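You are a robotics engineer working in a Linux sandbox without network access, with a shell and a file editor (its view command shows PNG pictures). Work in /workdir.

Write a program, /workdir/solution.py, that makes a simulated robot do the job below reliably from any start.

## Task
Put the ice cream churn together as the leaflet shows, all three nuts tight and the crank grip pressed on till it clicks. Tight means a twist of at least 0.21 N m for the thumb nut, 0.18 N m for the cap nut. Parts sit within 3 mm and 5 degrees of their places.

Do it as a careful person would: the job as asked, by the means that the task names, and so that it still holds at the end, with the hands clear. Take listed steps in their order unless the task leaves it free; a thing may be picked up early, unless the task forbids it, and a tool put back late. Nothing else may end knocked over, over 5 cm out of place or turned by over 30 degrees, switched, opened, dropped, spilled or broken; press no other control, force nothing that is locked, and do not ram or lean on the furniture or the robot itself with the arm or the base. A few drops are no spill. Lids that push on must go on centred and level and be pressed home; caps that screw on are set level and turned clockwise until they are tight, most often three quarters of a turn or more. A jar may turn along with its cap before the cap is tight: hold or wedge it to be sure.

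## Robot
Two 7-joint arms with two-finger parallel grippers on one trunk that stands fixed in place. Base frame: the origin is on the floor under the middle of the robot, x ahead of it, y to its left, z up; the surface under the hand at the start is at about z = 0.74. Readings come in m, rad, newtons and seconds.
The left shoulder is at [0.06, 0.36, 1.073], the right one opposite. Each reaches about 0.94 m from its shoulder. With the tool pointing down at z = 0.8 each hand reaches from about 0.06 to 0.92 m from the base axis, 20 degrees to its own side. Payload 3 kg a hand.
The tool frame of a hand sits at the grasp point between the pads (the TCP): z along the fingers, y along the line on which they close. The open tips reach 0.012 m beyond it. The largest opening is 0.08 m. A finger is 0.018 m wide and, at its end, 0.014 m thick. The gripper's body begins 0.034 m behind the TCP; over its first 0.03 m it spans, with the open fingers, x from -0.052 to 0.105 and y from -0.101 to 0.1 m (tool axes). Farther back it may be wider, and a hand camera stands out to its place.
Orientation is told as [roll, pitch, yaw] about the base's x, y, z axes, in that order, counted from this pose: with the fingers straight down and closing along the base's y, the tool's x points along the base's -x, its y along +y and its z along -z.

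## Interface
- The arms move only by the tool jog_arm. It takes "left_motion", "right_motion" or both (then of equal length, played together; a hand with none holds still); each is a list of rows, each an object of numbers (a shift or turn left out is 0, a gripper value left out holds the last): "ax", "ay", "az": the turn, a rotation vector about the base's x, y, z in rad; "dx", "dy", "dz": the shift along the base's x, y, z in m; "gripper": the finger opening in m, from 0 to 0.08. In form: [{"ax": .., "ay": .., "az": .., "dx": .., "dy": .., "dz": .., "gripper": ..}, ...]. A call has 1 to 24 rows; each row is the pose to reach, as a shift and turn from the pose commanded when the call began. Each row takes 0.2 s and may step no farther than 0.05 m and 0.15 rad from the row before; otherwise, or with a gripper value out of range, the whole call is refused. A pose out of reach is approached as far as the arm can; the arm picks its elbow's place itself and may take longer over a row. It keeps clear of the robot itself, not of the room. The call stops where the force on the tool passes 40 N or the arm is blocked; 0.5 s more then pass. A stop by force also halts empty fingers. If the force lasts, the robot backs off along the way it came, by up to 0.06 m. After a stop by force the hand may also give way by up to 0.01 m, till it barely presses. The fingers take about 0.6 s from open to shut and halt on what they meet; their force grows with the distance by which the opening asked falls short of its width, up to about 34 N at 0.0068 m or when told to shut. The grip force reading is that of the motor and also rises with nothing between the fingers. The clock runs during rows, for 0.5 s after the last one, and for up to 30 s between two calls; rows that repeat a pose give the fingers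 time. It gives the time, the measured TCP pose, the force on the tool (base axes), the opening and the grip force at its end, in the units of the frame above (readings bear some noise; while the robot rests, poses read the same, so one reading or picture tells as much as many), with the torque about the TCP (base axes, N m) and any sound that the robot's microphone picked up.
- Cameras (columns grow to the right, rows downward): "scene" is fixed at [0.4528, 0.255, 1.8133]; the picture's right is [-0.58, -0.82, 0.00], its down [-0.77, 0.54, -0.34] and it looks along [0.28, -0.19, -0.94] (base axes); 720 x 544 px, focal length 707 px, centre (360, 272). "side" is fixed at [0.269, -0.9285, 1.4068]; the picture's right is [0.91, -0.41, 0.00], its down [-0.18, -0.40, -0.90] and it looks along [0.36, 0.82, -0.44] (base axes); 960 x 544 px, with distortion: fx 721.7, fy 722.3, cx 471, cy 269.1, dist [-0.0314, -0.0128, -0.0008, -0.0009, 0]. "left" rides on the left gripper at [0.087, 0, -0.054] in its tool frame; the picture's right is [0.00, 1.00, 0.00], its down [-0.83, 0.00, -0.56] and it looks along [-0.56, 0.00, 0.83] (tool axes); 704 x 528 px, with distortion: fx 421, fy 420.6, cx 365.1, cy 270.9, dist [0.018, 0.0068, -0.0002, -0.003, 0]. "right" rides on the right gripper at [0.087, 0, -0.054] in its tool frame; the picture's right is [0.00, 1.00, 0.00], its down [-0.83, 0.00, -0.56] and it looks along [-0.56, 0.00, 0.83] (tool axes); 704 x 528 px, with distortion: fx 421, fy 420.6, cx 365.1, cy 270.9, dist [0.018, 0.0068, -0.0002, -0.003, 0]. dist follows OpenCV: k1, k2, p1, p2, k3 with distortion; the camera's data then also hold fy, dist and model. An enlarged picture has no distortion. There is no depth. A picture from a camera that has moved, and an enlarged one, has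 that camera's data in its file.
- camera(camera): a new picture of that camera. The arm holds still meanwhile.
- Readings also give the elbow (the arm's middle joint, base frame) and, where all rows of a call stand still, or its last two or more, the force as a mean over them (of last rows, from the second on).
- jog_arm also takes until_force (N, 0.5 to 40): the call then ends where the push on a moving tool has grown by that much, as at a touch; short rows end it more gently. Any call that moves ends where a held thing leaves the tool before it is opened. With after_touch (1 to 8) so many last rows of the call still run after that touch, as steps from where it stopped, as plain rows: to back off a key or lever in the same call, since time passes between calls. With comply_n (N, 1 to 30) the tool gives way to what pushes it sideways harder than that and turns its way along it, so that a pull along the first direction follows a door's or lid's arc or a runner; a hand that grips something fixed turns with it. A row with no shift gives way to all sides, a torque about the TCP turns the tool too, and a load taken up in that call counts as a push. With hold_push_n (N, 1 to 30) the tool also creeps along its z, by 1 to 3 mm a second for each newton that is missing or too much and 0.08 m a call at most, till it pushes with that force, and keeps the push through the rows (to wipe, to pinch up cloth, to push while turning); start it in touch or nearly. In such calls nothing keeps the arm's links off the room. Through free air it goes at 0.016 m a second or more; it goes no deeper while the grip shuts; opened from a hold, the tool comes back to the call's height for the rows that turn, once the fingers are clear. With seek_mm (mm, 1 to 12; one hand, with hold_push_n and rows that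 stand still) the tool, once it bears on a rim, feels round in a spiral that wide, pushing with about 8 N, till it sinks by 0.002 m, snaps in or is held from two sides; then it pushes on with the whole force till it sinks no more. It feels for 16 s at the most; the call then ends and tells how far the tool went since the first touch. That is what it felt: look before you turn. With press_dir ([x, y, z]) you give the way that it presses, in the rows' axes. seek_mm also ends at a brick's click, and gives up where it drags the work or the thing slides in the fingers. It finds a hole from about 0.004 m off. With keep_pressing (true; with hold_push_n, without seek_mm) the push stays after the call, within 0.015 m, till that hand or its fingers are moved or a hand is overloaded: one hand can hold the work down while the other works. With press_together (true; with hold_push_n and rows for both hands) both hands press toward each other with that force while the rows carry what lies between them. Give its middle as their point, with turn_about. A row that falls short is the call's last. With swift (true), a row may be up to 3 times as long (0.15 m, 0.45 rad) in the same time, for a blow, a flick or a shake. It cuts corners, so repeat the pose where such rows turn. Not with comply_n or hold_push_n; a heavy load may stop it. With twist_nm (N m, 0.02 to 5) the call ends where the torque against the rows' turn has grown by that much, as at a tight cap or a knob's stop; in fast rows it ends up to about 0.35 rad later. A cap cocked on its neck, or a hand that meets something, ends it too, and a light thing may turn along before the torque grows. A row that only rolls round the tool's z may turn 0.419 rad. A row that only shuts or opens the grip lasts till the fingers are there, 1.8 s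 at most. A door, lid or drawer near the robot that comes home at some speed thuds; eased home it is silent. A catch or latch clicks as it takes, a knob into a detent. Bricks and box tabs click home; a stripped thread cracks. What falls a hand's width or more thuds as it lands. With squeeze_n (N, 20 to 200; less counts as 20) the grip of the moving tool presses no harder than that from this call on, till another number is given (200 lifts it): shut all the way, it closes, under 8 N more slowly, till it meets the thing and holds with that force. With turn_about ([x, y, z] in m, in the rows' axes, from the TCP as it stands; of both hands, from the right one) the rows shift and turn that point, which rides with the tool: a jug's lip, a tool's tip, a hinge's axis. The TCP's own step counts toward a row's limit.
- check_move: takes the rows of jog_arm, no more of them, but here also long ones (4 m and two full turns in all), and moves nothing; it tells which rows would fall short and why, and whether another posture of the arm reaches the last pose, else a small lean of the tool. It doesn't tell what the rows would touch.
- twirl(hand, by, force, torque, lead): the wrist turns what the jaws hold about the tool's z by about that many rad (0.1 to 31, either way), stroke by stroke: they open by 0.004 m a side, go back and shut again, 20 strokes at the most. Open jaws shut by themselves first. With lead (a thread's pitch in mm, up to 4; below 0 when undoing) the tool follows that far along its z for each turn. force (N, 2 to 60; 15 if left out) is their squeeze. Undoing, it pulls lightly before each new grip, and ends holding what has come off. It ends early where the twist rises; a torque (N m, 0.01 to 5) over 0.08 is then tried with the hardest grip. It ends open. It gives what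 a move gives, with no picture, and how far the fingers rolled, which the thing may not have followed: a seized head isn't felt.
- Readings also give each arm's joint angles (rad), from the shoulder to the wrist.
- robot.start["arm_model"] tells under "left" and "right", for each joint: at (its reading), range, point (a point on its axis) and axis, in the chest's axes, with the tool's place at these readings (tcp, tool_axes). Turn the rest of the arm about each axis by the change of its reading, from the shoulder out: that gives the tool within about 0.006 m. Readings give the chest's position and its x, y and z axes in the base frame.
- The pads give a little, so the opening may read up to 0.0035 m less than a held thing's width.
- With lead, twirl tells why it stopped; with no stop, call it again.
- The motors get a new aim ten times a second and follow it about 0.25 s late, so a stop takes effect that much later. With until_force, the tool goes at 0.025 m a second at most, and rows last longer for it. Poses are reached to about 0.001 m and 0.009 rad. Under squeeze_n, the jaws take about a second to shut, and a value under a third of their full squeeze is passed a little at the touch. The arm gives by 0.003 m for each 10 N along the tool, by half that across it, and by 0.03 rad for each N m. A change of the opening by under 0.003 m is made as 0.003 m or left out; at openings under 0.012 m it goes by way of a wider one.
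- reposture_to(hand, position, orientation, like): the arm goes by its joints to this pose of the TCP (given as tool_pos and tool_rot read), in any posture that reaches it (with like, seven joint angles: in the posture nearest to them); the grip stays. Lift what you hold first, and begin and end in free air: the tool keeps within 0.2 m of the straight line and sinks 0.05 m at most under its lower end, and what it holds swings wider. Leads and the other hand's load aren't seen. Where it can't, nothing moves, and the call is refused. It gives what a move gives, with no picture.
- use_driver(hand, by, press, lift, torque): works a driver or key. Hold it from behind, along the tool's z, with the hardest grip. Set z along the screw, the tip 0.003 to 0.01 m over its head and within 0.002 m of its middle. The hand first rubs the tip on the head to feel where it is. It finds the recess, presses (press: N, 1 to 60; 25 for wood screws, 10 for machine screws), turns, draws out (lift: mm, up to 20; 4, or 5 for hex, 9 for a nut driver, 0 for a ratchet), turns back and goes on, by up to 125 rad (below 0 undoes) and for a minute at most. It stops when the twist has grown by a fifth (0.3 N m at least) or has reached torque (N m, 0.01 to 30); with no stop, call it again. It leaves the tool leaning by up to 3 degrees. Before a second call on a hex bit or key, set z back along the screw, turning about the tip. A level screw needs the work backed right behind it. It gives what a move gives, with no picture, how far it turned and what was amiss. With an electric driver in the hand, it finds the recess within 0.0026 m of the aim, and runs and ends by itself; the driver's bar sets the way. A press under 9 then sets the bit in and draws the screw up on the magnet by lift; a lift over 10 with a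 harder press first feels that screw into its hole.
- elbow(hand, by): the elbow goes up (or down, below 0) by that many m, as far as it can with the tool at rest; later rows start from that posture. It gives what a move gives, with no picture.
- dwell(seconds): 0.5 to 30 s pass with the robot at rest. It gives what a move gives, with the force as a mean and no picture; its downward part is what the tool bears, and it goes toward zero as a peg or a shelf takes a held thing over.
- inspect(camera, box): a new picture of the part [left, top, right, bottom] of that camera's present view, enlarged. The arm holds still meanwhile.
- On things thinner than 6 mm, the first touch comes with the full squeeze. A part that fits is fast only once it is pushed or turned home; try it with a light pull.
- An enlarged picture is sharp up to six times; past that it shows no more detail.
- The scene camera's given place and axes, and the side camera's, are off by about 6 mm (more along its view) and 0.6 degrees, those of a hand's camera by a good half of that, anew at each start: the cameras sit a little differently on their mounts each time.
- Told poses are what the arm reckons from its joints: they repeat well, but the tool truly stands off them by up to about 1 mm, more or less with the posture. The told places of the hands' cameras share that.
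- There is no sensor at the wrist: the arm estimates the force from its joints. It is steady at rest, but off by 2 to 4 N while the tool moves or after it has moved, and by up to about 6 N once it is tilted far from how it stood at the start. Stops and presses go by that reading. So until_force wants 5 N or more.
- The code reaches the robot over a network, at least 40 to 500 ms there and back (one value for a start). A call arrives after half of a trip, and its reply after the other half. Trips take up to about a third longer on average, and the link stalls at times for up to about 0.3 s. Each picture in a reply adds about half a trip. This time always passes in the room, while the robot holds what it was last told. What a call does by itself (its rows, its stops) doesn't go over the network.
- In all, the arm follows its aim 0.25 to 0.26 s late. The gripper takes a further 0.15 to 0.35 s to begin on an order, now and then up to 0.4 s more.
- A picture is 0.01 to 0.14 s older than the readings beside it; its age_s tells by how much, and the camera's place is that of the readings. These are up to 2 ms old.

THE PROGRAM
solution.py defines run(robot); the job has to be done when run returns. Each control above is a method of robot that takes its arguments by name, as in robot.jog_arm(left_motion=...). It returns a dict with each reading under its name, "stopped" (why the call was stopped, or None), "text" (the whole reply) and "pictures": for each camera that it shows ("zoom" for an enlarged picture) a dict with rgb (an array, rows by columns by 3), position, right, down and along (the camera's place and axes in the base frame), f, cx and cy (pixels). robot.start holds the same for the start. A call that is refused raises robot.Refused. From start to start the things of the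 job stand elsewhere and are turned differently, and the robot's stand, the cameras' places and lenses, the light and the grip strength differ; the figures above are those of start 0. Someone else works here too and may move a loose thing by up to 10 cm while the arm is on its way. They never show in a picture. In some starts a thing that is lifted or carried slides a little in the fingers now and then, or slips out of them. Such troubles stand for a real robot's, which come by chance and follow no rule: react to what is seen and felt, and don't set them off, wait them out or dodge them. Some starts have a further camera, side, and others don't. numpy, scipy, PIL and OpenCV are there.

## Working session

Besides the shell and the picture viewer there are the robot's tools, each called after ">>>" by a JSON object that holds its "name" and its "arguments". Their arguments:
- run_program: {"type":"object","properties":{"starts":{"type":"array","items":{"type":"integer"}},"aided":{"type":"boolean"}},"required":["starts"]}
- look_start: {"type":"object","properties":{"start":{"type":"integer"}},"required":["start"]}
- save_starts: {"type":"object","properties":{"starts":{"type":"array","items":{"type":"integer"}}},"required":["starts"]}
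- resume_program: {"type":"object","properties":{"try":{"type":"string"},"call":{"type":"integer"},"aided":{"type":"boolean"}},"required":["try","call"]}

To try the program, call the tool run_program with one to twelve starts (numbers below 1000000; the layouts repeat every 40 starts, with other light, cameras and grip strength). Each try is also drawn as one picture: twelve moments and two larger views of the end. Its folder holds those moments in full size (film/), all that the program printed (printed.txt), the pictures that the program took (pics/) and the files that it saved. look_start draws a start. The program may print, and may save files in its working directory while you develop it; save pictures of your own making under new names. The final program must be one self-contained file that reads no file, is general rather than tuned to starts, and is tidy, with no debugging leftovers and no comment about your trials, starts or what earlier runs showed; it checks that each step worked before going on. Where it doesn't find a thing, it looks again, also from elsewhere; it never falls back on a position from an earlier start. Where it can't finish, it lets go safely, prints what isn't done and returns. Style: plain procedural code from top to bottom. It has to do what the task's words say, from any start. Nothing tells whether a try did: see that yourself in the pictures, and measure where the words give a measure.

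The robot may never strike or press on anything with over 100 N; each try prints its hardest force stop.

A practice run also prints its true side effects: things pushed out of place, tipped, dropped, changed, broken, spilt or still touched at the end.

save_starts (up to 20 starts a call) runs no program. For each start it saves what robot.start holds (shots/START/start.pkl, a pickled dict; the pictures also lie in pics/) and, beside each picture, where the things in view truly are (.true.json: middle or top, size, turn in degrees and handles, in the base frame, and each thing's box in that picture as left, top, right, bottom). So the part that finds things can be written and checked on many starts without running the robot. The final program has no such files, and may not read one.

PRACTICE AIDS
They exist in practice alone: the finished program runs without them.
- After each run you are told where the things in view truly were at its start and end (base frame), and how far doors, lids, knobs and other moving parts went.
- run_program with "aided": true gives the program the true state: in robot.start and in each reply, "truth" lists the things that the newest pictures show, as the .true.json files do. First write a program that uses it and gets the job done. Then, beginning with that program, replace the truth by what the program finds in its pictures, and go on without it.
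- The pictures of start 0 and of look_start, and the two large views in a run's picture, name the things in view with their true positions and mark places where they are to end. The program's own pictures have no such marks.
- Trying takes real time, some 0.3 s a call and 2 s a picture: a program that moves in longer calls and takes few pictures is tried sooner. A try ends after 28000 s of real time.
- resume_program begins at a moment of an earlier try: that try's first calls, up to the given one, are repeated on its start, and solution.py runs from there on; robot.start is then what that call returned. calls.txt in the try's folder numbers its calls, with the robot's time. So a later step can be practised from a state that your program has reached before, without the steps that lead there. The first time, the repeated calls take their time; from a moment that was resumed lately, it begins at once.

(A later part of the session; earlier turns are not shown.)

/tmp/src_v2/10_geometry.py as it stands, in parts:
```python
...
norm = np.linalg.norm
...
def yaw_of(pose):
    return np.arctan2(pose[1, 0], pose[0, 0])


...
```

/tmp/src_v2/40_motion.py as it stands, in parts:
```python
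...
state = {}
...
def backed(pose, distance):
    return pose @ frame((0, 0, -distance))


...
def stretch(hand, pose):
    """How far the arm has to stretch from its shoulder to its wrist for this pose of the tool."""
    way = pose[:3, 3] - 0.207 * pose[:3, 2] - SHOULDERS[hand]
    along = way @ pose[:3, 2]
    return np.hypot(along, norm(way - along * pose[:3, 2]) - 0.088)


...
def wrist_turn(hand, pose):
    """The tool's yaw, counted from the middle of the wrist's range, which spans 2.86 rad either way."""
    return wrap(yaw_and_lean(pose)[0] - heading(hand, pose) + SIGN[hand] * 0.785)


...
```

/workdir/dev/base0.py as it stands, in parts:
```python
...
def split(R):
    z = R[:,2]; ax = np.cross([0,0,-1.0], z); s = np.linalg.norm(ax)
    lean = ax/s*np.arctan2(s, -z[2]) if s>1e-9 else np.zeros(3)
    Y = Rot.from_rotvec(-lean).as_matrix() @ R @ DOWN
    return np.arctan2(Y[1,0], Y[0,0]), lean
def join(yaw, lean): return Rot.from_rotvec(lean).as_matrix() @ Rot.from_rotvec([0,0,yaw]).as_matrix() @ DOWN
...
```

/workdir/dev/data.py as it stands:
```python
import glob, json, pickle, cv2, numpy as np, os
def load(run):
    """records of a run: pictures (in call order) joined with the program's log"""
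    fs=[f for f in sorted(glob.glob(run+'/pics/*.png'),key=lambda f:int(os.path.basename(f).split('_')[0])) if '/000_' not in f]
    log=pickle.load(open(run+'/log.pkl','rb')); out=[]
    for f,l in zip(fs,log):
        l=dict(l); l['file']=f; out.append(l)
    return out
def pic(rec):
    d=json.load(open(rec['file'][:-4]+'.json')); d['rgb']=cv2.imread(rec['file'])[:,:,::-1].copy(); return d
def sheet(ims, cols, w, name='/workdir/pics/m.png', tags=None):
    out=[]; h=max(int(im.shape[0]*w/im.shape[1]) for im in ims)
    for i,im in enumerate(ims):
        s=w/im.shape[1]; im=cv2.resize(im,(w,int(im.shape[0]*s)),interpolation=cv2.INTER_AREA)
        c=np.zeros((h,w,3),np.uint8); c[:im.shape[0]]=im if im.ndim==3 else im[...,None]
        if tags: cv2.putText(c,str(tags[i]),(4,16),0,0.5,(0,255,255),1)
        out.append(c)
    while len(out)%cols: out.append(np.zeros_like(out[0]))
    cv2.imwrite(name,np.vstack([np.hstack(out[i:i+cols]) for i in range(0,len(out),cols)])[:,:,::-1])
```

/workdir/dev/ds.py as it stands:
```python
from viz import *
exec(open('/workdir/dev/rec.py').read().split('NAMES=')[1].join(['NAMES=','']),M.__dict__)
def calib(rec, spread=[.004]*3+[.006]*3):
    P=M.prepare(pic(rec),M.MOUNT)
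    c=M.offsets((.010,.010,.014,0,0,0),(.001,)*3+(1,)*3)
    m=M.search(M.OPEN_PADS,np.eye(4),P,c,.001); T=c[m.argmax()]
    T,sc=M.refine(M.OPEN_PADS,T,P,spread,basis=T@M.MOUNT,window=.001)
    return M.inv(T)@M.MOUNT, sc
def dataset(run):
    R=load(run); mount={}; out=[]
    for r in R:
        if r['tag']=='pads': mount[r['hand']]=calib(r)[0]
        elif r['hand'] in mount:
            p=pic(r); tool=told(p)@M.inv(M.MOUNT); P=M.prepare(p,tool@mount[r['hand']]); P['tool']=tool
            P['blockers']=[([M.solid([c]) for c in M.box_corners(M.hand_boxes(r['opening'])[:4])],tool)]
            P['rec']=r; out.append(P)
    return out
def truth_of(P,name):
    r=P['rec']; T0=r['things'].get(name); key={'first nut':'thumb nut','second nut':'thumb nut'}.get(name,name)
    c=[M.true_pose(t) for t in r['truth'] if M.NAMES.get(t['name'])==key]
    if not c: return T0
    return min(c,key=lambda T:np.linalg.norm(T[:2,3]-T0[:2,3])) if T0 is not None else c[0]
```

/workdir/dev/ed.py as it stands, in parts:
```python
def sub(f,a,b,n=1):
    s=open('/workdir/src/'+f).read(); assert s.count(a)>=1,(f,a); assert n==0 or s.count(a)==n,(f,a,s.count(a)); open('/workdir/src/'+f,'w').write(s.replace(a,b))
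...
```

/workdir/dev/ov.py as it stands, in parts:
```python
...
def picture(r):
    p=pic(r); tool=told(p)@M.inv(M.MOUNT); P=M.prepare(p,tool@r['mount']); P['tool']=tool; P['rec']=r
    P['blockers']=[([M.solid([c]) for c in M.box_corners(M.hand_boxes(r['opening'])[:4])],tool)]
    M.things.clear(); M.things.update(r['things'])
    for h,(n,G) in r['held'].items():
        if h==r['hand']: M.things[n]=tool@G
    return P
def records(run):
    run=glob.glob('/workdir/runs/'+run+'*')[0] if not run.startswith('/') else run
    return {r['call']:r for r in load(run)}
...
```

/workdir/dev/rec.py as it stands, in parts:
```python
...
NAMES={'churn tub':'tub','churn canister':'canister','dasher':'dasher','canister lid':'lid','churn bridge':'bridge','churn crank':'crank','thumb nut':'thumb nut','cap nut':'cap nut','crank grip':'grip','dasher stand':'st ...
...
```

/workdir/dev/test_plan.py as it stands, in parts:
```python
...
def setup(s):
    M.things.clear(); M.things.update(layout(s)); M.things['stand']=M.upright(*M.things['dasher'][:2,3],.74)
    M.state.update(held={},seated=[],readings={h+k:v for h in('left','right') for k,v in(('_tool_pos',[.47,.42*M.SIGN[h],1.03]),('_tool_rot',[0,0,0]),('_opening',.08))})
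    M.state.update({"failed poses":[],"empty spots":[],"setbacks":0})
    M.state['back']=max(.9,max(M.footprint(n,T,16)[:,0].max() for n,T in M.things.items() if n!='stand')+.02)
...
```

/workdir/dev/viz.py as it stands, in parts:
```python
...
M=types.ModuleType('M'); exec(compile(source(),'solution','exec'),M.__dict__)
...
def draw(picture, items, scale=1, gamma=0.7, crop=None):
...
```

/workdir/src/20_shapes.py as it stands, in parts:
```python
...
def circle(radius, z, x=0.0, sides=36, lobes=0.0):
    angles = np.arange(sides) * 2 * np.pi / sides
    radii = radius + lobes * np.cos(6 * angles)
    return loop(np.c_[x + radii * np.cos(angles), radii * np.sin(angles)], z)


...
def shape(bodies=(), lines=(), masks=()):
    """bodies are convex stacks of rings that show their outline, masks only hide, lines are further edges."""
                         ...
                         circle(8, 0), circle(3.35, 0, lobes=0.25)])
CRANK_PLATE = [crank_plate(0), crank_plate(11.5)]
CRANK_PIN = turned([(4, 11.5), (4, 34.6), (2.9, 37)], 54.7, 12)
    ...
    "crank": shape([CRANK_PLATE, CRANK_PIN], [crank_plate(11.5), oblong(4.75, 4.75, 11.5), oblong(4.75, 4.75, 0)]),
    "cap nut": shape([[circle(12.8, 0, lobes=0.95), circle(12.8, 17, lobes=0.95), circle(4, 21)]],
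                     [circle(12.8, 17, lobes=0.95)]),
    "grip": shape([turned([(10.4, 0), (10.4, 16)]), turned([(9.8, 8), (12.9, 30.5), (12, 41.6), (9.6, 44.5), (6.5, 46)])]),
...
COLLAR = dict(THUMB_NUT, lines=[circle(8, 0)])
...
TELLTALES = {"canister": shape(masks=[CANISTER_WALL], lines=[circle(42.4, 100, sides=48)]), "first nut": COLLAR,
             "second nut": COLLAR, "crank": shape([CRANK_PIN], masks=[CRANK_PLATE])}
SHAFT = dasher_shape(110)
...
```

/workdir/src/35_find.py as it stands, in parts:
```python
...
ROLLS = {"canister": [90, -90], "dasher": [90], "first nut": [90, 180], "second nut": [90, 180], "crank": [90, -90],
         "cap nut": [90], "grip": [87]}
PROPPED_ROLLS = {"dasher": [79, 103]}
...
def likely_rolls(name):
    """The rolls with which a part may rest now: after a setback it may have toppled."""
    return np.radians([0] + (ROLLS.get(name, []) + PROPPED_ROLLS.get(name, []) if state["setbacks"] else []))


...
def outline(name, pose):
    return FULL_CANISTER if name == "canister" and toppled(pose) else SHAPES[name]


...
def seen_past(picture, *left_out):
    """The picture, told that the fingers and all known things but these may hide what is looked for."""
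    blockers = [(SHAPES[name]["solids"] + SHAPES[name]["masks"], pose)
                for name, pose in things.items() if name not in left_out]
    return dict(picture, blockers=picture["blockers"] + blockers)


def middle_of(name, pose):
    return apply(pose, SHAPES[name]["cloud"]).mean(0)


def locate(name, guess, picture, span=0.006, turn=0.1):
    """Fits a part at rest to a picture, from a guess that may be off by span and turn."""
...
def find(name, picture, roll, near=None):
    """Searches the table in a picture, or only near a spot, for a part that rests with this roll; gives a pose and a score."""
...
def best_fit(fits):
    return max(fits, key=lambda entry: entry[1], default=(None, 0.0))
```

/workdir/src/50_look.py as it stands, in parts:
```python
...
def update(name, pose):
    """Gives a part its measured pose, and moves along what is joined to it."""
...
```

View /workdir/pics/m.png

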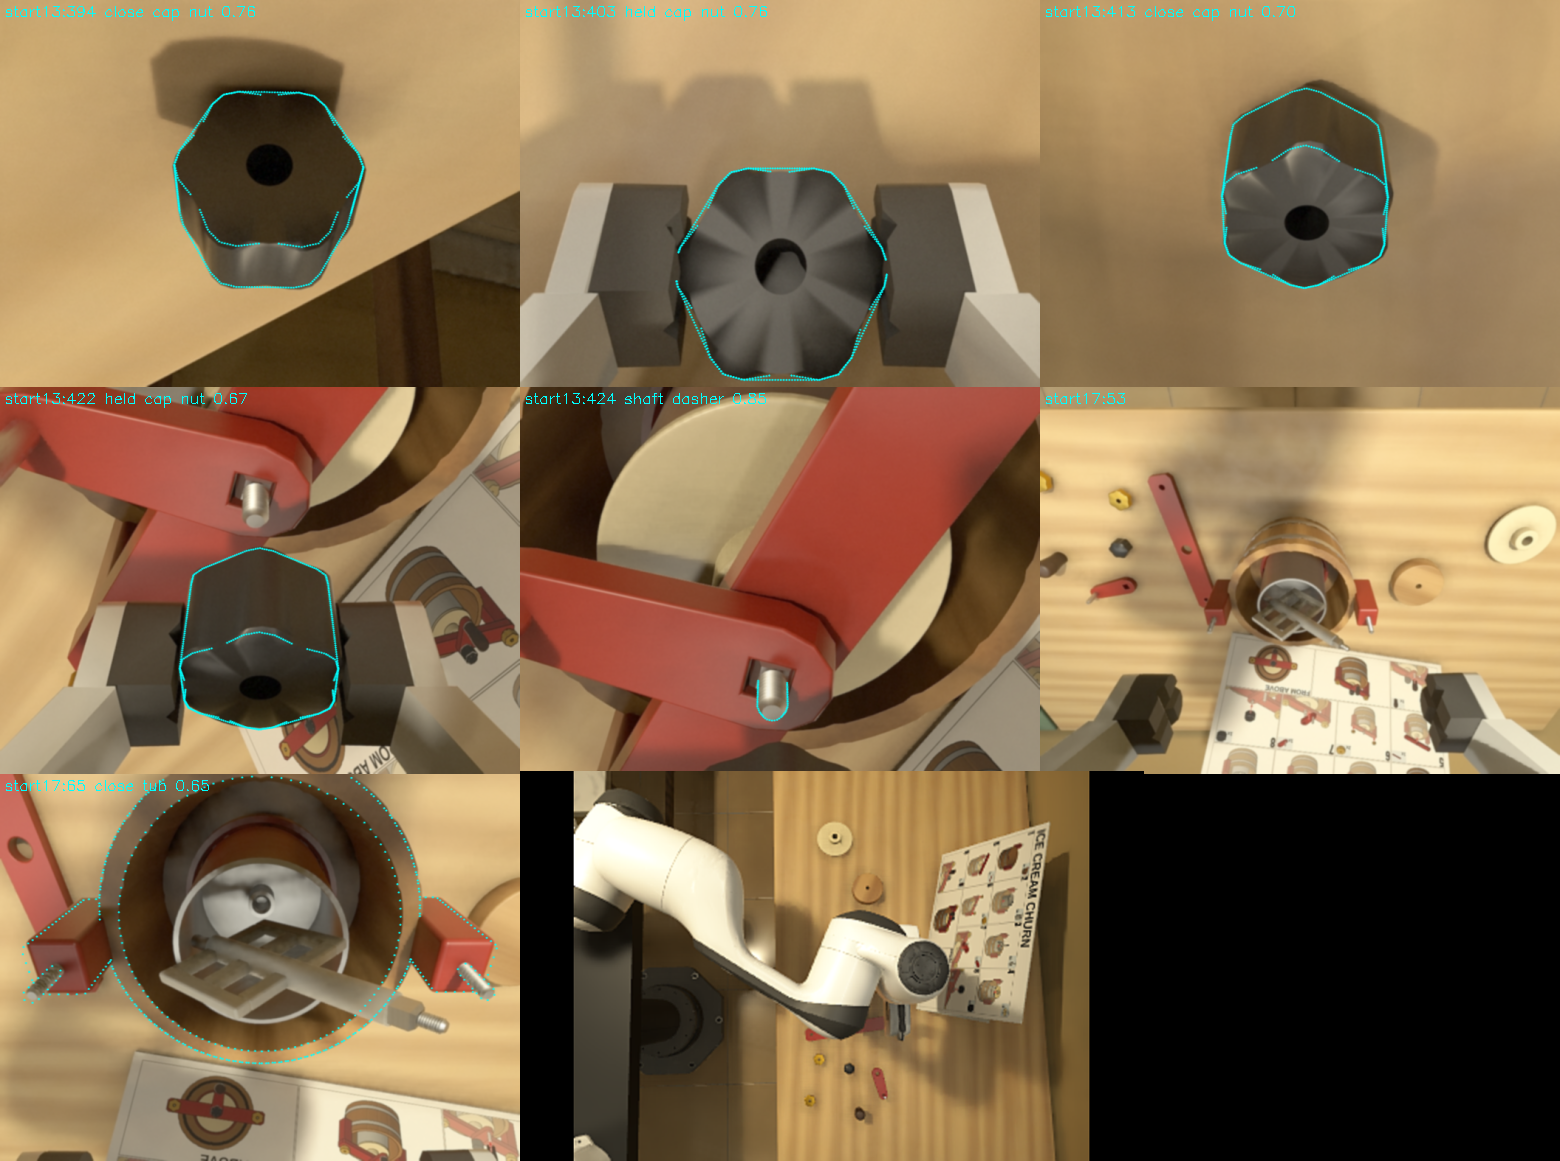

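```bash
cd /workdir; python3 - <<'E'
import sys; sys.path.insert(0,'dev')
from ov import *
R=records('026_start13')
for k in R:
    if 345<k<800:
        r=R[k]
        print(k,[(t['name'][-7:],t['centre'],t['yaw'],t['tilt'],t['foot_top_z']) for t in r['truth'] if t['name'] in('cap nut','dasher')])
E
grep -h "slide cap nut" runs/02[2346]*/printed.txt | awk '{print $11}' | sort | uniq -c | head -30; for f in runs/02[2346]*/printed.txt; do echo $f $(grep -c "slide cap nut" $f) $(grep -c "slide .* nut" $f) $(grep -c "slide bridge" $f) $(grep -c "slide lid" $f) $(grep -c "slide crank" $f) $(grep -c "slide dasher" $f); done | awk '$2>0'
```

```text
352 [('dasher', [0.764, 0.173, 0.834], -70.0, 0, [0.758, 0.911]), ('cap nut', [0.73, -0.065, 0.75], -91.0, 0, [0.74, 0.761])]
355 [('dasher', [0.764, 0.173, 0.834], -70.0, 0, [0.758, 0.911]), ('cap nut', [0.73, -0.065, 0.75], -91.0, 0, [0.74, 0.761])]
357 [('dasher', [0.764, 0.173, 0.834], -70.0, 0, [0.758, 0.911]), ('cap nut', [0.73, -0.065, 0.75], -91.0, 0, [0.74, 0.761])]
358 [('dasher', [0.764, 0.173, 0.834], -70.0, 0, [0.758, 0.911]), ('cap nut', [0.73, -0.065, 0.75], -91.0, 0, [0.74, 0.761])]
361 [('dasher', [0.764, 0.173, 0.834], -70.0, 0, [0.758, 0.911]), ('cap nut', [0.73, -0.065, 0.75], -91.0, 0, [0.74, 0.761])]
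362 [('dasher', [0.764, 0.173, 0.834], -70.0, 0, [0.758, 0.911]), ('cap nut', [0.73, -0.065, 0.75], -91.0, 0, [0.74, 0.761])]
378 [('dasher', [0.764, 0.173, 0.834], -70.0, 0, [0.758, 0.911]), ('cap nut', [0.591, -0.003, 0.754], 27.0, 90, [0.74, 0.767])]
381 [('dasher', [0.764, 0.173, 0.834], -70.0, 0, [0.758, 0.911]), ('cap nut', [0.591, -0.003, 0.754], 27.0, 90, [0.74, 0.767])]
384 [('dasher', [0.764, 0.173, 0.834], -70.0, 0, [0.758, 0.911]), ('cap nut', [0.591, -0.003, 0.754], 27.0, 90, [0.74, 0.767])]
385 [('dasher', [0.764, 0.173, 0.834], -70.0, 0, [0.758, 0.911]), ('cap nut', [0.591, -0.003, 0.754], 27.0, 90, [0.74, 0.767])]
388 [('dasher', [0.764, 0.173, 0.834], -70.0, 0, [0.758, 0.911]), ('cap nut', [0.591, -0.003, 0.754], 27.0, 90, [0.74, 0.767])]
389 [('dasher', [0.764, 0.173, 0.834], -70.0, 0, [0.758, 0.911]), ('cap nut', [0.591, -0.003, 0.754], 27.0, 90, [0.74, 0.767])]
393 [('dasher', [0.764, 0.173, 0.834], -70.0, 0, [0.758, 0.911]), ('cap nut', [0.591, -0.003, 0.754], 27.0, 90, [0.74, 0.767])]
394 [('dasher', [0.764, 0.173, 0.834], -70.0, 0, [0.758, 0.911]), ('cap nut', [0.591, -0.003, 0.754], 27.0, 90, [0.74, 0.767])]
403 [('dasher', [0.764, 0.173, 0.834], -70.0, 0, [0.758, 0.911]), ('cap nut', [0.619, 0.002, 0.773], 118.0, 169, [0.76, 0.786])]
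412 [('dasher', [0.764, 0.173, 0.834], -70.0, 0, [0.758, 0.911]), ('cap nut', [0.618, 0.004, 0.75], 117.0, 180, [0.74, 0.761])]
413 [('dasher', [0.764, 0.173, 0.834], -70.0, 0, [0.758, 0.911]), ('cap nut', [0.618, 0.004, 0.75], 117.0, 180, [0.74, 0.761])]
422 [('dasher', [0.764, 0.173, 0.834], -70.0, 0, [0.758, 0.911]), ('cap nut', [0.763, 0.176, 0.941], 152.0, 179, [0.93, 0.952])]
423 [('dasher', [0.764, 0.173, 0.834], -70.0, 0, [0.758, 0.911]), ('cap nut', [0.763, 0.176, 0.941], 152.0, 179, [0.93, 0.952])]
424 [('dasher', [0.764, 0.173, 0.834], -70.0, 0, [0.758, 0.911]), ('cap nut', [0.763, 0.176, 0.941], 152.0, 179, [0.93, 0.952])]
522 [('dasher', [0.764, 0.172, 0.834], -72.0, 1, [0.758, 0.911]), ('cap nut', [0.618, 0.005, 0.769], 117.0, 179, [0.758, 0.78])]
530 [('dasher', [0.764, 0.172, 0.834], -72.0, 1, [0.758, 0.911]), ('cap nut', [0.618, 0.004, 0.75], 117.0, 180, [0.74, 0.761])]
532 [('dasher', [0.764, 0.172, 0.834], -72.0, 1, [0.758, 0.911]), ('cap nut', [0.618, 0.004, 0.75], 117.0, 180, [0.74, 0.761])]
534 [('dasher', [0.764, 0.172, 0.834], -72.0, 1, [0.758, 0.911]), ('cap nut', [0.618, 0.004, 0.75], 117.0, 180, [0.74, 0.761])]
535 [('dasher', [0.764, 0.172, 0.834], -72.0, 1, [0.758, 0.911]), ('cap nut', [0.618, 0.004, 0.75], 117.0, 180, [0.74, 0.761])]
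537 [('dasher', [0.764, 0.172, 0.834], -72.0, 1, [0.758, 0.911]), ('cap nut', [0.618, 0.004, 0.75], 117.0, 180, [0.74, 0.761])]
538 [('dasher', [0.764, 0.172, 0.834], -72.0, 1, [0.758, 0.911]), ('cap nut', [0.618, 0.004, 0.75], 117.0, 180, [0.74, 0.761])]
540 [('dasher', [0.764, 0.172, 0.834], -72.0, 1, [0.758, 0.911]), ('cap nut', [0.618, 0.004, 0.75], 117.0, 180, [0.74, 0.761])]
541 [('dasher', [0.764, 0.172, 0.834], -72.0, 1, [0.758, 0.911]), ('cap nut', [0.618, 0.004, 0.75], 117.0, 180, [0.74, 0.761])]
548 [('dasher', [0.764, 0.172, 0.834], -72.0, 1, [0.758, 0.911]), ('cap nut', [0.763, 0.175, 0.942], 154.0, 180, [0.931, 0.953])]
549 [('dasher', [0.764, 0.172, 0.834], -72.0, 1, [0.758, 0.911]), ('cap nut', [0.763, 0.175, 0.942], 154.0, 180, [0.931, 0.953])]
550 [('dasher', [0.764, 0.172, 0.834], -72.0, 1, [0.758, 0.911]), ('cap nut', [0.763, 0.175, 0.942], 154.0, 180, [0.931, 0.953])]
648 [('dasher', [0.764, 0.173, 0.834], -73.0, 1, [0.758, 0.911]), ('cap nut', [0.764, 0.174, 0.94], 154.0, 179, [0.929, 0.95])]
649 [('dasher', [0.764, 0.173, 0.834], -73.0, 1, [0.758, 0.911]), ('cap nut', [0.764, 0.175, 0.94], 154.0, 179, [0.929, 0.95])]
650 [('dasher', [0.764, 0.173, 0.834], -73.0, 1, [0.758, 0.911]), ('cap nut', [0.764, 0.175, 0.94], 154.0, 179, [0.929, 0.95])]
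753 [('dasher', [0.764, 0.173, 0.834], -74.0, 1, [0.758, 0.911]), ('cap nut', [0.618, 0.003, 0.769], 117.0, 179, [0.758, 0.78])]
761 [('dasher', [0.764, 0.173, 0.834], -74.0, 1, [0.758, 0.911]), ('cap nut', [0.618, 0.002, 0.75], 117.0, 180, [0.74, 0.761])]
762 [('dasher', [0.764, 0.173, 0.834], -74.0, 1, [0.758, 0.911]), ('cap nut', [0.618, 0.002, 0.75], 117.0, 180, [0.74, 0.761])]
765 [('dasher', [0.764, 0.173, 0.834], -74.0, 1, [0.758, 0.911]), ('cap nut', [0.618, 0.002, 0.75], 117.0, 180, [0.74, 0.761])]
766 [('dasher', [0.764, 0.173, 0.834], -74.0, 1, [0.758, 0.911]), ('cap nut', [0.618, 0.002, 0.75], 117.0, 180, [0.74, 0.761])]
769 [('dasher', [0.764, 0.173, 0.834], -74.0, 1, [0.758, 0.911]), ('cap nut', [0.618, 0.002, 0.75], 117.0, 180, [0.74, 0.761])]
770 [('dasher', [0.764, 0.173, 0.834], -74.0, 1, [0.758, 0.911]), ('cap nut', [0.618, 0.002, 0.75], 117.0, 180, [0.74, 0.761])]
792 [('dasher', [0.764, 0.173, 0.834], -74.0, 1, [0.758, 0.911]), ('cap nut', [0.618, 0.002, 0.75], 117.0, 180, [0.74, 0.761])]
795 [('dasher', [0.764, 0.173, 0.834], -74.0, 1, [0.758, 0.911]), ('cap nut', [0.618, 0.002, 0.75], 117.0, 180, [0.74, 0.761])]
796 [('dasher', [0.764, 0.173, 0.834], -74.0, 1, [0.758, 0.911]), ('cap nut', [0.618, 0.002, 0.75], 117.0, 180, [0.74, 0.761])]
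799 [('dasher', [0.764, 0.173, 0.834], -74.0, 1, [0.758, 0.911]), ('cap nut', [0.618, 0.002, 0.75], 117.0, 180, [0.74, 0.761])]
      2 short=-0.0000
      2 short=-0.0002
      1 short=-0.0003
      1 short=-0.0004
      1 short=-0.0005
      1 short=-0.0007
      3 short=-0.0008
      1 short=-0.0009
      1 short=-0.0012
      2 short=-0.0013
      1 short=0.0000
      1 short=0.0001
      1 short=0.0003
      1 short=0.0005
      5 short=0.0050
     10 short=0.0051
      1 short=0.0052
      1 short=0.0053
      3 short=0.0056
     10 short=0.0057
     12 short=0.0058
      9 short=0.0059
runs/022_start12/printed.txt 1 3 1 1 1 1
runs/022_start4/printed.txt 1 3 1 1 1 1
runs/023_start0/printed.txt 1 3 1 1 1 1
runs/023_start10/printed.txt 1 3 2 2 1 1
runs/023_start15/printed.txt 1 3 1 1 1 1
runs/023_start8/printed.txt 1 3 1 1 1 1
runs/023_start9/printed.txt 1 3 1 1 1 1
runs/024_start1/printed.txt 1 3 1 1 1 1
runs/024_start13/printed.txt 1 3 1 1 1 1
runs/024_start14/printed.txt 1 3 1 1 1 1
runs/024_start16/printed.txt 1 3 1 1 1 1
runs/024_start17/printed.txt 1 3 1 1 1 1
runs/024_start2/printed.txt 1 3 1 1 1 1
runs/024_start20/printed.txt 1 3 1 1 1 1
runs/024_start3/printed.txt 1 3 1 2 1 1
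runs/024_start5/printed.txt 1 3 1 1 1 1
runs/024_start7/printed.txt 1 3 1 1 1 1
runs/026_start12/printed.txt 1 4 1 1 1 1
runs/026_start13/printed.txt 51 53 1 1 1 1
runs/026_start7/printed.txt 1 3 1 1 1 1
```

```bash
cd /workdir; cat > /tmp/capn.py <<'E'
import sys; sys.path.insert(0,'/workdir/dev')
from ov import *
import glob
ims=[];tags=[]
for run in sorted(glob.glob('/workdir/runs/02[456]_start*')):
    try: R=records(run)
    except Exception as e: continue
    got={}
    for k,r in R.items():
        c=[t for t in (r['truth'] or []) if t['name']=='cap nut']
        if not c: continue
        t=c[0]; b=t.get('box')
        tag=r.get('tag') or ''
        ns=[n for n,_ in r.get('notes',[]) if n[0] in('close','held') and n[1]=='cap nut']
        if ns or tag=='zoom cap nut':
            key=(ns[0][0] if ns else 'z',round(t['tilt']/90))
            if key in got: continue
            got[key]=1
            if key[1]==0 and len([x for x in tags if x.endswith(' 0') and key[0] in x])>=3: continue
            p=pic(r); im=p['rgb'].astype(float); im=(255*(im/255)**0.6).astype('uint8')
            ims.append(im); tags.append('%s:%d %s %d'%(run[-11:],k,key[0],90*key[1]))
print(tags)
sheet(ims,5,380,tags=tags)
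E
python3 /tmp/capn.py
```

```text
['/024_start1:298 close 0', '/024_start1:307 held 0', '024_start11:236 close 0', '024_start11:249 held 0', '024_start13:260 close 0', '024_start13:268 held 0', '025_start12:127 z 90', '026_start13:385 close 90', '026_start13:403 held 180', '026_start13:413 close 180']
```

View /workdir/pics/m.png

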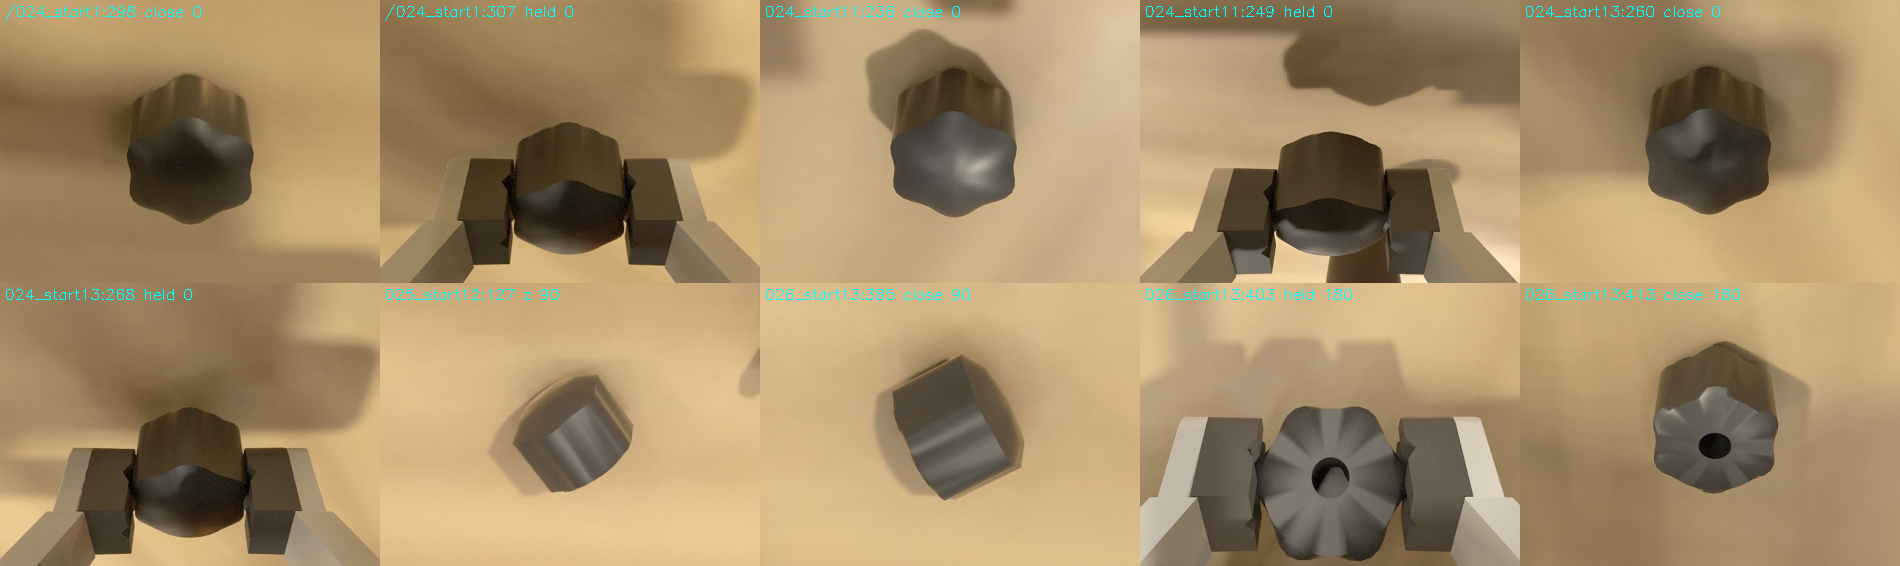

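```bash
cd /workdir; python3 - <<'E'
import glob,re
for f in sorted(glob.glob('runs/02[2-6]_start*/printed.txt')):
    L=open(f).read().split('\n'); out=[]
    last=''
    for i,l in enumerate(L):
        if 'left the tool' in l or ('slipped' in l and l.startswith('Setback') and not any('FORCED' in x or 'left the tool' in x for x in L[max(i-4,0):i])):
            ev=[x.strip() for x in L[i:i+9] if 'EVENT' in x or x.startswith('Setback')]
            m=[re.sub(r' right \[.*?\]','',e.replace('EVENT ','').replace(' slipped out of the fingers',''))[:120] for e in ev if not e.startswith('Setback')] or ev[:1]
            out.append(l.strip()[:32]+' | '+' | '.join(m))
    n=sum(' pick ' in l for l in L)
    if out: print(f[5:-12],'picks',n); [print('   ',o[:290]) for o in out]
E
```

```text
022_start1 picks 4
    [stop] 107 stopped in row 5 (lef | 
022_start11 picks 3
    [stop] 53 stopped in row 14 (lef | 
022_start2 picks 7
    [stop] 185 stopped in row 5 (lef | 
023_start0 picks 15
    [stop] 115 stopped in row 5 (rig | lost bridge right at [782.4 -32.7 794.1 y6.9 t0.2] tub [704.8 151.7 740.0 y-105.6 t0.0] | truth {'name': 'churn bridge', 'centre': [0.78, -0.035, 0.746], 'size': [0.224, 0.032, 0.012], 'yaw': 9.0, 'tilt': 0, 'f
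    [stop] 175 stopped in row 5 (lef | lost first nut left at [629.2 -117.4 787.1 y-5.4 t0.0] tub [703.7 152.0 740.0 y-105.6 t0.0] | truth {'name': 'thumb nut', 'centre': [0.638, -0.122, 0.747], 'size': [0.028, 0.028, 0.015], 'yaw': -96.0, 'tilt': 0, 'f | truth {'name': 'thumb nut', 'centre': 
023_start10 picks 15
    [stop] 74 stopped in row 5 (left | lost lid left at [624.4 467.5 793.4 y-0.0 t0.5] tub [767.6 133.1 740.0 y-92.2 t0.0] | truth {'name': 'canister lid', 'centre': [0.625, 0.473, 0.753], 'size': [0.094, 0.094, 0.025], 'yaw': -82.0, 'tilt': 0, 
    [stop] 209 stopped in row 5 (lef | lost second nut left at [640.5 -138.8 785.0 y-25.8 t0.2] tub [765.8 135.4 740.0 y-93.5 t0.0] | truth {'name': 'thumb nut', 'centre': [0.757, 0.04, 0.901], 'size': [0.028, 0.028, 0.015], 'yaw': -93.0, 'tilt': 0, 'foo | truth {'name': 'thumb nut', 'centre':
023_start14 picks 15
    [stop] 164 stopped in row 8 (rig | lost second nut right at [668.0 -127.0 795.6 y-63.3 t0.3] tub [771.7 182.5 740.0 y-78.7 t0.0] | truth {'name': 'thumb nut', 'centre': [0.789, 0.087, 0.901], 'size': [0.028, 0.028, 0.015], 'yaw': -35.0, 'tilt': 0, 'fo | truth {'name': 'thumb nut', 'centre'
    [stop] 300 stopped in row 11 (le | lost cap nut left at [738.2 70.9 931.0 y2.4 t0.4] tub [771.9 182.4 740.0 y-78.4 t0.0] | truth {'name': 'cap nut', 'centre': [0.719, 0.037, 0.754], 'size': [0.027, 0.027, 0.021], 'yaw': -80.0, 'tilt': 90, 'foo
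024_start1 picks 18
    [stop] 74 stopped in row 5 (left | the lid left [837.6 509.4 938.4 y-179.8 t8.5] tub [785.0 151.9 740.0 y-96.2 t0.0] | truth lid [0.834, 0.525, 0.753] yaw -116.0 tilt 0 [0.74, 0.765]
024_start11 picks 10
    [stop] 159 stopped in row 11 (le | the first nut left [696.5 -32.0 938.3 y120.9 t0.2] tub [772.3 142.5 740.0 y-92.8 t0.0] | truth first nut [0.677, -0.055, 0.747] yaw -101.0 tilt 0 [0.74, 0.755] | truth first nut [0.641, -0.183, 0.747] yaw -106.0 tilt 0 [0.74, 0.755]
    [stop] 203 stopped in row 8 (rig | the second nut left [469.9 419.5 1029.4 y179.9 t0.2] tub [772.0 142.7 740.0 y-93.0 t0.0] | truth second nut [0.768, 0.047, 0.901] yaw -92.0 tilt 0 [0.894, 0.909] | truth second nut [0.658, -0.141, 0.747] yaw -63.0 tilt 180 [0.74, 0.755]
024_start14 picks 14
    [stop] 158 stopped in row 1 (lef | the first nut left [596.0 -122.9 813.5 y68.3 t0.0] tub [772.4 175.8 740.0 y-78.9 t0.0] | truth first nut [0.595, -0.123, 0.747] yaw -82.0 tilt 0 [0.74, 0.755] | truth first nut [0.688, -0.146, 0.747] yaw -97.0 tilt 0 [0.74, 0.755]
024_start20 picks 18
    [stop] 86 stopped in row 1 (left | the lid left [824.3 462.1 832.9 y180.0 t0.1] tub [696.4 135.3 740.0 y-83.2 t0.0] | truth lid [0.827, 0.47, 0.753] yaw -121.0 tilt 0 [0.74, 0.765]
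    [stop] 162 stopped in row 4 (lef | the bridge left [719.1 -57.9 897.6 y133.3 t0.2] tub [696.6 135.4 740.0 y-83.3 t0.0] | truth bridge [0.722, -0.062, 0.746] yaw 129.0 tilt 0 [0.74, 0.752]
    [stop] 249 stopped in row 5 (lef | the second nut left [620.0 -159.8 811.1 y36.9 t0.5] tub [696.7 136.5 740.0 y-83.7 t0.0] | truth second nut [0.708, 0.041, 0.901] yaw -107.0 tilt 0 [0.894, 0.909] | truth second nut [0.62, -0.16, 0.747] yaw -112.0 tilt 0 [0.74, 0.755]
024_start5 picks 18
    [stop] 80 stopped in row 5 (left | the lid left [658.2 441.2 818.0 y180.0 t0.2] tub [777.3 150.3 740.0 y-93.5 t0.0] | truth lid [0.656, 0.441, 0.753] yaw -57.0 tilt 0 [0.74, 0.765]
    [stop] 337 stopped in row 4 (lef | the grip left [659.7 -120.5 920.4 y-179.8 t0.3] tub [776.8 150.8 740.0 y-93.6 t0.0] | truth grip [0.586, -0.131, 0.752] yaw 169.0 tilt 87 [0.735, 0.769]
024_start6 picks 1
    [stop] 19 stopped in row 7 (left | the canister left [624.3 285.6 1039.0 y165.1 t0.1] tub [715.8 145.1 740.0 y-101.2 t0.0] | truth canister [0.686, 0.431, 0.785] yaw -25.0 tilt 90 [0.725, 0.845]
025_start9 picks 8
    [stop] 79 stopped in row 5 (righ | 
026_start17 picks 2
    [stop] 51 stopped in row 16 (lef | the dasher left [750.4 141.2 1076.1 y120.1 t0.4] tub [750.1 141.0 740.0 y-89.8 t0.0] | truth dasher [0.752, 0.156, 0.878] yaw -79.0 tilt 44 [0.796, 0.96]
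026_start21 picks 4
    [stop] 87 stopped in row 14 (lef | the lid left [744.6 275.3 957.6 y145.1 t0.4] tub [764.0 153.0 740.0 y-83.7 t0.0] | truth lid [0.821, 0.277, 0.753] yaw 157.0 tilt 0 [0.74, 0.765]
```

```bash
cd /workdir; python3 - <<'E'
import sys; sys.path.insert(0,'dev')
from ov import *
R=records('026_start12')
for k in [k for k in R if k>440]:
    P=picture(R[k]); T=P['tool']; h=R[k]['hand']
    print(k,h,T[:3,3].round(3),T[:3,2].round(2),'stretch %.3f'%M.stretch(h,T),'wt %.2f'%M.wrist_turn(h,T), 'fwd %.3f'%M.stretch(h,M.backed(T,-.055)))
import pickle,glob
f=glob.glob('shots/*/start.pkl')[0]; s=pickle.load(open(f,'rb'))
for j in s['arm_model']['right']['joints'] if 'joints' in s['arm_model']['right'] else [s['arm_model']['right']]: print(j)
E
ls dev
```

```text
442 left [0.58 0.16 1.12] [-0.  0. -1.] stretch 0.534 wt 1.15 fwd 0.510
445 right [ 0.722 -0.166  0.9  ] [ 0. -0. -1.] stretch 0.603 wt -1.07 fwd 0.602
446 right [ 0.722 -0.167  0.9  ] [ 0. -0. -1.] stretch 0.603 wt -1.07 fwd 0.602
449 left [0.735 0.162 1.   ] [-0.01  0.   -1.  ] stretch 0.632 wt 1.13 fwd 0.622
450 left [0.735 0.162 1.   ] [-0.01  0.   -1.  ] stretch 0.632 wt 1.13 fwd 0.622
454 right [ 0.753 -0.162  0.809] [-0.36 -0.14 -0.92] stretch 0.720 wt 2.42 fwd 0.704
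455 right [ 0.753 -0.162  0.809] [-0.36 -0.14 -0.92] stretch 0.720 wt 2.42 fwd 0.704
457 right [ 0.75  -0.162  0.814] [-0.33 -0.12 -0.93] stretch 0.710 wt 2.43 fwd 0.695
458 right [ 0.75  -0.162  0.813] [-0.33 -0.12 -0.93] stretch 0.710 wt 2.43 fwd 0.695
{'at': [0.16982, 0.00541, 0.08098, 1.98008, -0.00035, 1.15558, 0.25045], 'range': [[-2.86234, 2.86234], [-1.72788, 1.72788], [-2.86234, 2.86234], [0.10472, 3.03687], [-2.86234, 2.86234], [-0.57596, 3.12414], [-3.64774, 2.07694]], 'point': [[0.06, -0.36, 0.0], [0.06, -0.36, 0.0], [0.0617, -0.3597, 0.316], [0.1416, -0.3392, 0.3155], [0.5143, -0.2437, 0.2363], [0.5143, -0.2437, 0.2363], [0.5996, -0.2219, 0.1294]], 'axis': [[0.0, 0.0, 1.0], [-0.169, 0.9856, 0.0], [0.0054, 0.0009, 1.0], [-0.2481, 0.9687, 0.0004], [0.8866, 0.2273, -0.4029], [-0.2483, 0.9687, 0.0002], [0.0005, 0.0003, -1.0]], 'slides': [False, False, False, False, False, False, False], 'tcp': [0.5996, -0.2218, 0.0294], 'tool_axes': [[-1.0, -0.0004, -0.0005], [-0.0004, 1.0, 0.0003], [0.0005, 0.0003, -1.0]]}
base0.py
data.py
drop.py
ds.py
ed.py
fast.py
forced.py
k2.py
kin.py
mk
mont.py
ov.py
pr
rec.py
straight.py
sv.pkl
test_find.py
test_mc.py
test_plan.py
test_topple.py
tune.py
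viz.py
```

```bash
cd /workdir; cp -r src /tmp/src_v2b; cat dev/ed.py; cat dev/ds.py | head -50; cat > /tmp/e1.py <<'E'
import sys; sys.path.insert(0,'/workdir/dev')
from ed import *
sub('20_shapes','''    "cap nut": shape([[circle(12.8, 0, lobes=0.95), circle(12.8, 17, lobes=0.95), circle(4, 21)]],
                     [circle(12.8, 17, lobes=0.95)]),''','''    "cap nut": shape([CAP_NUT], CAP_NUT[1:3] + [circle(3.3, 0)]),''')
sub('20_shapes','''CRANK_PLATE = [''','''CAP_NUT = [circle(8.5, 0), circle(12.8, 2, lobes=0.95), circle(12.8, 16.8, lobes=0.95), circle(9, 19.3), circle(3, 21)]
CRANK_PLATE = [''')
sub('20_shapes','''"second nut": COLLAR, "crank": shape([CRANK_PIN], masks=[CRANK_PLATE])}''','''"second nut": COLLAR, "crank": shape([CRANK_PIN], masks=[CRANK_PLATE]),
             "cap nut": shape(masks=[CAP_NUT], lines=[circle(3.3, 0)])}''')
sub('35_find','"cap nut": [90],','"cap nut": [90, 180],')
E
python3 /tmp/e1.py; dev/mk
```

```text
def sub(f,a,b,n=1):
    s=open('/workdir/src/'+f).read(); assert s.count(a)>=1,(f,a); assert n==0 or s.count(a)==n,(f,a,s.count(a)); open('/workdir/src/'+f,'w').write(s.replace(a,b))
def cut(f,a,b,new):
    s=open('/workdir/src/'+f).read(); i=s.index(a); j=s.index(b,i) if b else len(s); open('/workdir/src/'+f,'w').write(s[:i]+new+s[j:])
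from viz import *
exec(open('/workdir/dev/rec.py').read().split('NAMES=')[1].join(['NAMES=','']),M.__dict__)
def calib(rec, spread=[.004]*3+[.006]*3):
    P=M.prepare(pic(rec),M.MOUNT)
    c=M.offsets((.010,.010,.014,0,0,0),(.001,)*3+(1,)*3)
    m=M.search(M.OPEN_PADS,np.eye(4),P,c,.001); T=c[m.argmax()]
    T,sc=M.refine(M.OPEN_PADS,T,P,spread,basis=T@M.MOUNT,window=.001)
    return M.inv(T)@M.MOUNT, sc
def dataset(run):
    R=load(run); mount={}; out=[]
    for r in R:
        if r['tag']=='pads': mount[r['hand']]=calib(r)[0]
        elif r['hand'] in mount:
            p=pic(r); tool=told(p)@M.inv(M.MOUNT); P=M.prepare(p,tool@mount[r['hand']]); P['tool']=tool
            P['blockers']=[([M.solid([c]) for c in M.box_corners(M.hand_boxes(r['opening'])[:4])],tool)]
            P['rec']=r; out.append(P)
    return out
def truth_of(P,name):
    r=P['rec']; T0=r['things'].get(name); key={'first nut':'thumb nut','second nut':'thumb nut'}.get(name,name)
    c=[M.true_pose(t) for t in r['truth'] if M.NAMES.get(t['name'])==key]
    if not c: return T0
    return min(c,key=lambda T:np.linalg.norm(T[:2,3]-T0[:2,3])) if T0 is not None else c[0]
1745 solution.pyTraceback (most recent call last):
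  File "/tmp/e1.py", line 3, in <module>
    sub('20_shapes','''    "cap nut": shape([[circle(12.8, 0, lobes=0.95), circle(12.8, 17, lobes=0.95), circle(4, 21)]],
    ~~~^^^^^^^^^^^^^^^^^^^^^^^^^^^^^^^^^^^^^^^^^^^^^^^^^^^^^^^^^^^^^^^^^^^^^^^^^^^^^^^^^^^^^^^^^^^^^^^^^^^^^^^^^^^^^^^^^^
                         [circle(12.8, 17, lobes=0.95)]),''','''    "cap nut": shape([CAP_NUT], CAP_NUT[1:3] + [circle(3.3, 0)]),''')
                         ^^^^^^^^^^^^^^^^^^^^^^^^^^^^^^^^^^^^^^^^^^^^^^^^^^^^^^^^^^^^^^^^^^^^^^^^^^^^^^^^^^^^^^^^^^^^^^^^^^^^^^^^^^^^
  File "/workdir/dev/ed.py", line 2, in sub
    s=open('/workdir/src/'+f).read(); assert s.count(a)>=1,(f,a); assert n==0 or s.count(a)==n,(f,a,s.count(a)); open('/workdir/src/'+f,'w').write(s.replace(a,b))
      ~~~~^^^^^^^^^^^^^^^^^^^
FileNotFoundError: [Errno 2] No such file or directory: '/workdir/src/20_shapes'
```

```bash
cd /workdir; cat > dev/ed.py <<'E'
import glob
def _p(f): return glob.glob('/workdir/src/'+f+'*')[0]
def sub(f,a,b,n=1):
    s=open(_p(f)).read(); assert s.count(a)>=1,(f,a); assert n==0 or s.count(a)==n,(f,a,s.count(a)); open(_p(f),'w').write(s.replace(a,b))
def cut(f,a,b,new):
    s=open(_p(f)).read(); i=s.index(a); j=s.index(b,i) if b else len(s); open(_p(f),'w').write(s[:i]+new+s[j:])
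E
python3 /tmp/e1.py; dev/mk; head -12 dev/viz.py
cat > dev/test_close.py <<'E'
"""dev/test_close.py part runglob [max]: replays look_closely's choice between rolls on recorded close views"""
import sys; sys.path.insert(0,'/workdir/dev')
from ov import *
part=sys.argv[1]; ims=[];tags=[]; n=0
M.state.update({"setbacks":1,"empty spots":[]})
for run in sorted(glob.glob('/workdir/runs/'+sys.argv[2])):
    try: R=records(run)
    except Exception: continue
    per=0
    for k,r in R.items():
        ns=[a for a,_ in r.get('notes',[]) if a[0]=='close' and a[1].endswith(part)]
        if not ns or k-1 not in R: continue
        name=ns[0][1]; T=ns[0][3]
        key={'first nut':'thumb nut','second nut':'thumb nut'}.get(name,name)
        c=[t for t in r['truth'] if M.NAMES.get(t['name'])==key]
        if not c: continue
        mid=M.middle_of(name,T); t=min(c,key=lambda t:np.linalg.norm(np.array(t['centre'])-mid))
        if t['tilt']<10:
            per+=1
            if per>int(sys.argv[3]): continue
        W=picture(R[k-1]); P=picture(r)
        fits=[M.find(name,W,roll,mid) for roll in M.likely_rolls(name)]
        res=[M.locate(name,p,P,.012,.15) if s>.3 else (None,0) for p,s in fits]
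        pose,score=M.best_fit(res)
        if pose is None: print(run[-11:],k,'none'); continue
        tilt=np.degrees(np.arccos(np.clip(pose[2,2],-1,1)))
        bad=abs(tilt-t['tilt'])>15
        print(run[-11:],k,'truth',t['tilt'],'got %.0f yaw %.0f'%(tilt,np.degrees(M.yaw_of(pose))),' '.join('%.2f'%s for _,s in res),'wide',' '.join('%.2f'%s for _,s in fits),'BAD' if bad else '',flush=True)
        if bad or t['tilt']>10 and len(ims)<14: ims.append(draw(M.seen_past(P,name),[(M.outline(name,pose),pose)])); tags.append('%s:%d'%(run[-11:],k))
if ims: sheet(ims,5,380,tags=tags)
E
time python3 dev/test_close.py "cap nut" "02[46]_start*" 1
```

```text
1746 solution.py
import sys, glob, types, cv2, numpy as np
sys.path.insert(0,'/workdir/dev')
from data import *
np.set_printoptions(precision=4,suppress=True,linewidth=220)
def source(upto=99):
    return ''.join(open(f).read() for f in sorted(glob.glob('/workdir/src/*.py')) if int(f.split('/')[-1][:2])<=upto)
M=types.ModuleType('M'); exec(compile(source(),'solution','exec'),M.__dict__)
def told(p):
    T=np.eye(4); T[:3,:3]=M.Rotation.from_matrix(np.array([p['right'],p['down'],p['along']]).T).as_matrix(); T[:3,3]=p['position']; return T
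def draw(picture, items, scale=1, gamma=0.7, crop=None):
    im=(255*(np.clip(picture['rgb'],0,255)/255.)**gamma).astype(np.uint8)
    im=cv2.resize(im,None,fx=scale,fy=scale,interpolation=cv2.INTER_CUBIC); allp=[]
/024_start1 298 truth 0 got 0 yaw 7 0.77 0.49 0.00 wide 0.69 0.35 0.20 
024_start11 236 truth 0 got 0 yaw -10 0.82 0.00 0.60 wide 0.72 0.21 0.49 
024_start13 260 truth 0 got 0 yaw 1 0.79 0.47 0.68 wide 0.72 0.36 0.49 
024_start14 294 truth 0 got 0 yaw 67 0.86 0.00 0.58 wide 0.78 0.26 0.37 
024_start16 270 truth 0 got 0 yaw 31 0.76 0.53 0.00 wide 0.66 0.32 0.17 
024_start17 275 truth 0 got 0 yaw 23 0.80 0.44 0.67 wide 0.75 0.34 0.44 
/024_start2 278 truth 0 got 0 yaw -11 0.79 0.00 0.69 wide 0.69 0.22 0.50 
024_start20 337 truth 0 got 0 yaw 16 0.79 0.00 0.61 wide 0.68 0.25 0.47 
/024_start3 282 truth 0 got 0 yaw 9 0.84 0.43 0.65 wide 0.71 0.33 0.44 
/024_start5 266 truth 0 got 0 yaw 55 0.81 0.00 0.64 wide 0.73 0.22 0.54 
/024_start7 249 truth 0 got 0 yaw -8 0.74 0.00 0.68 wide 0.68 0.22 0.50 
026_start12 371 truth 0 got 0 yaw 56 0.82 0.00 0.64 wide 0.75 0.29 0.44 
026_start13 362 truth 0 got 0 yaw 1 0.79 0.47 0.68 wide 0.72 0.36 0.51 
026_start13 385 truth 90 got 90 yaw 29 0.45 0.60 0.00 wide 0.37 0.49 0.23 
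026_start13 394 none
026_start13 413 truth 180 got 180 yaw 26 0.57 0.00 0.91 wide 0.54 0.27 0.82 
026_start13 535 truth 180 got 180 yaw 27 0.70 0.39 0.98 wide 0.70 0.39 0.94 
026_start13 541 truth 180 got 180 yaw -33 0.63 0.00 0.93 wide 0.59 0.19 0.84 
026_start16 775 truth 0 got 0 yaw 29 0.73 0.00 0.00 wide 0.66 0.28 0.24 
/026_start3 169 truth 0 got 0 yaw 70 0.79 0.00 0.62 wide 0.72 0.30 0.49 
/026_start7 417 truth 0 got 0 yaw 52 0.73 0.00 0.66 wide 0.69 0.21 0.48 
real	0m36.997s
user	0m36.560s
sys	0m0.403s
```

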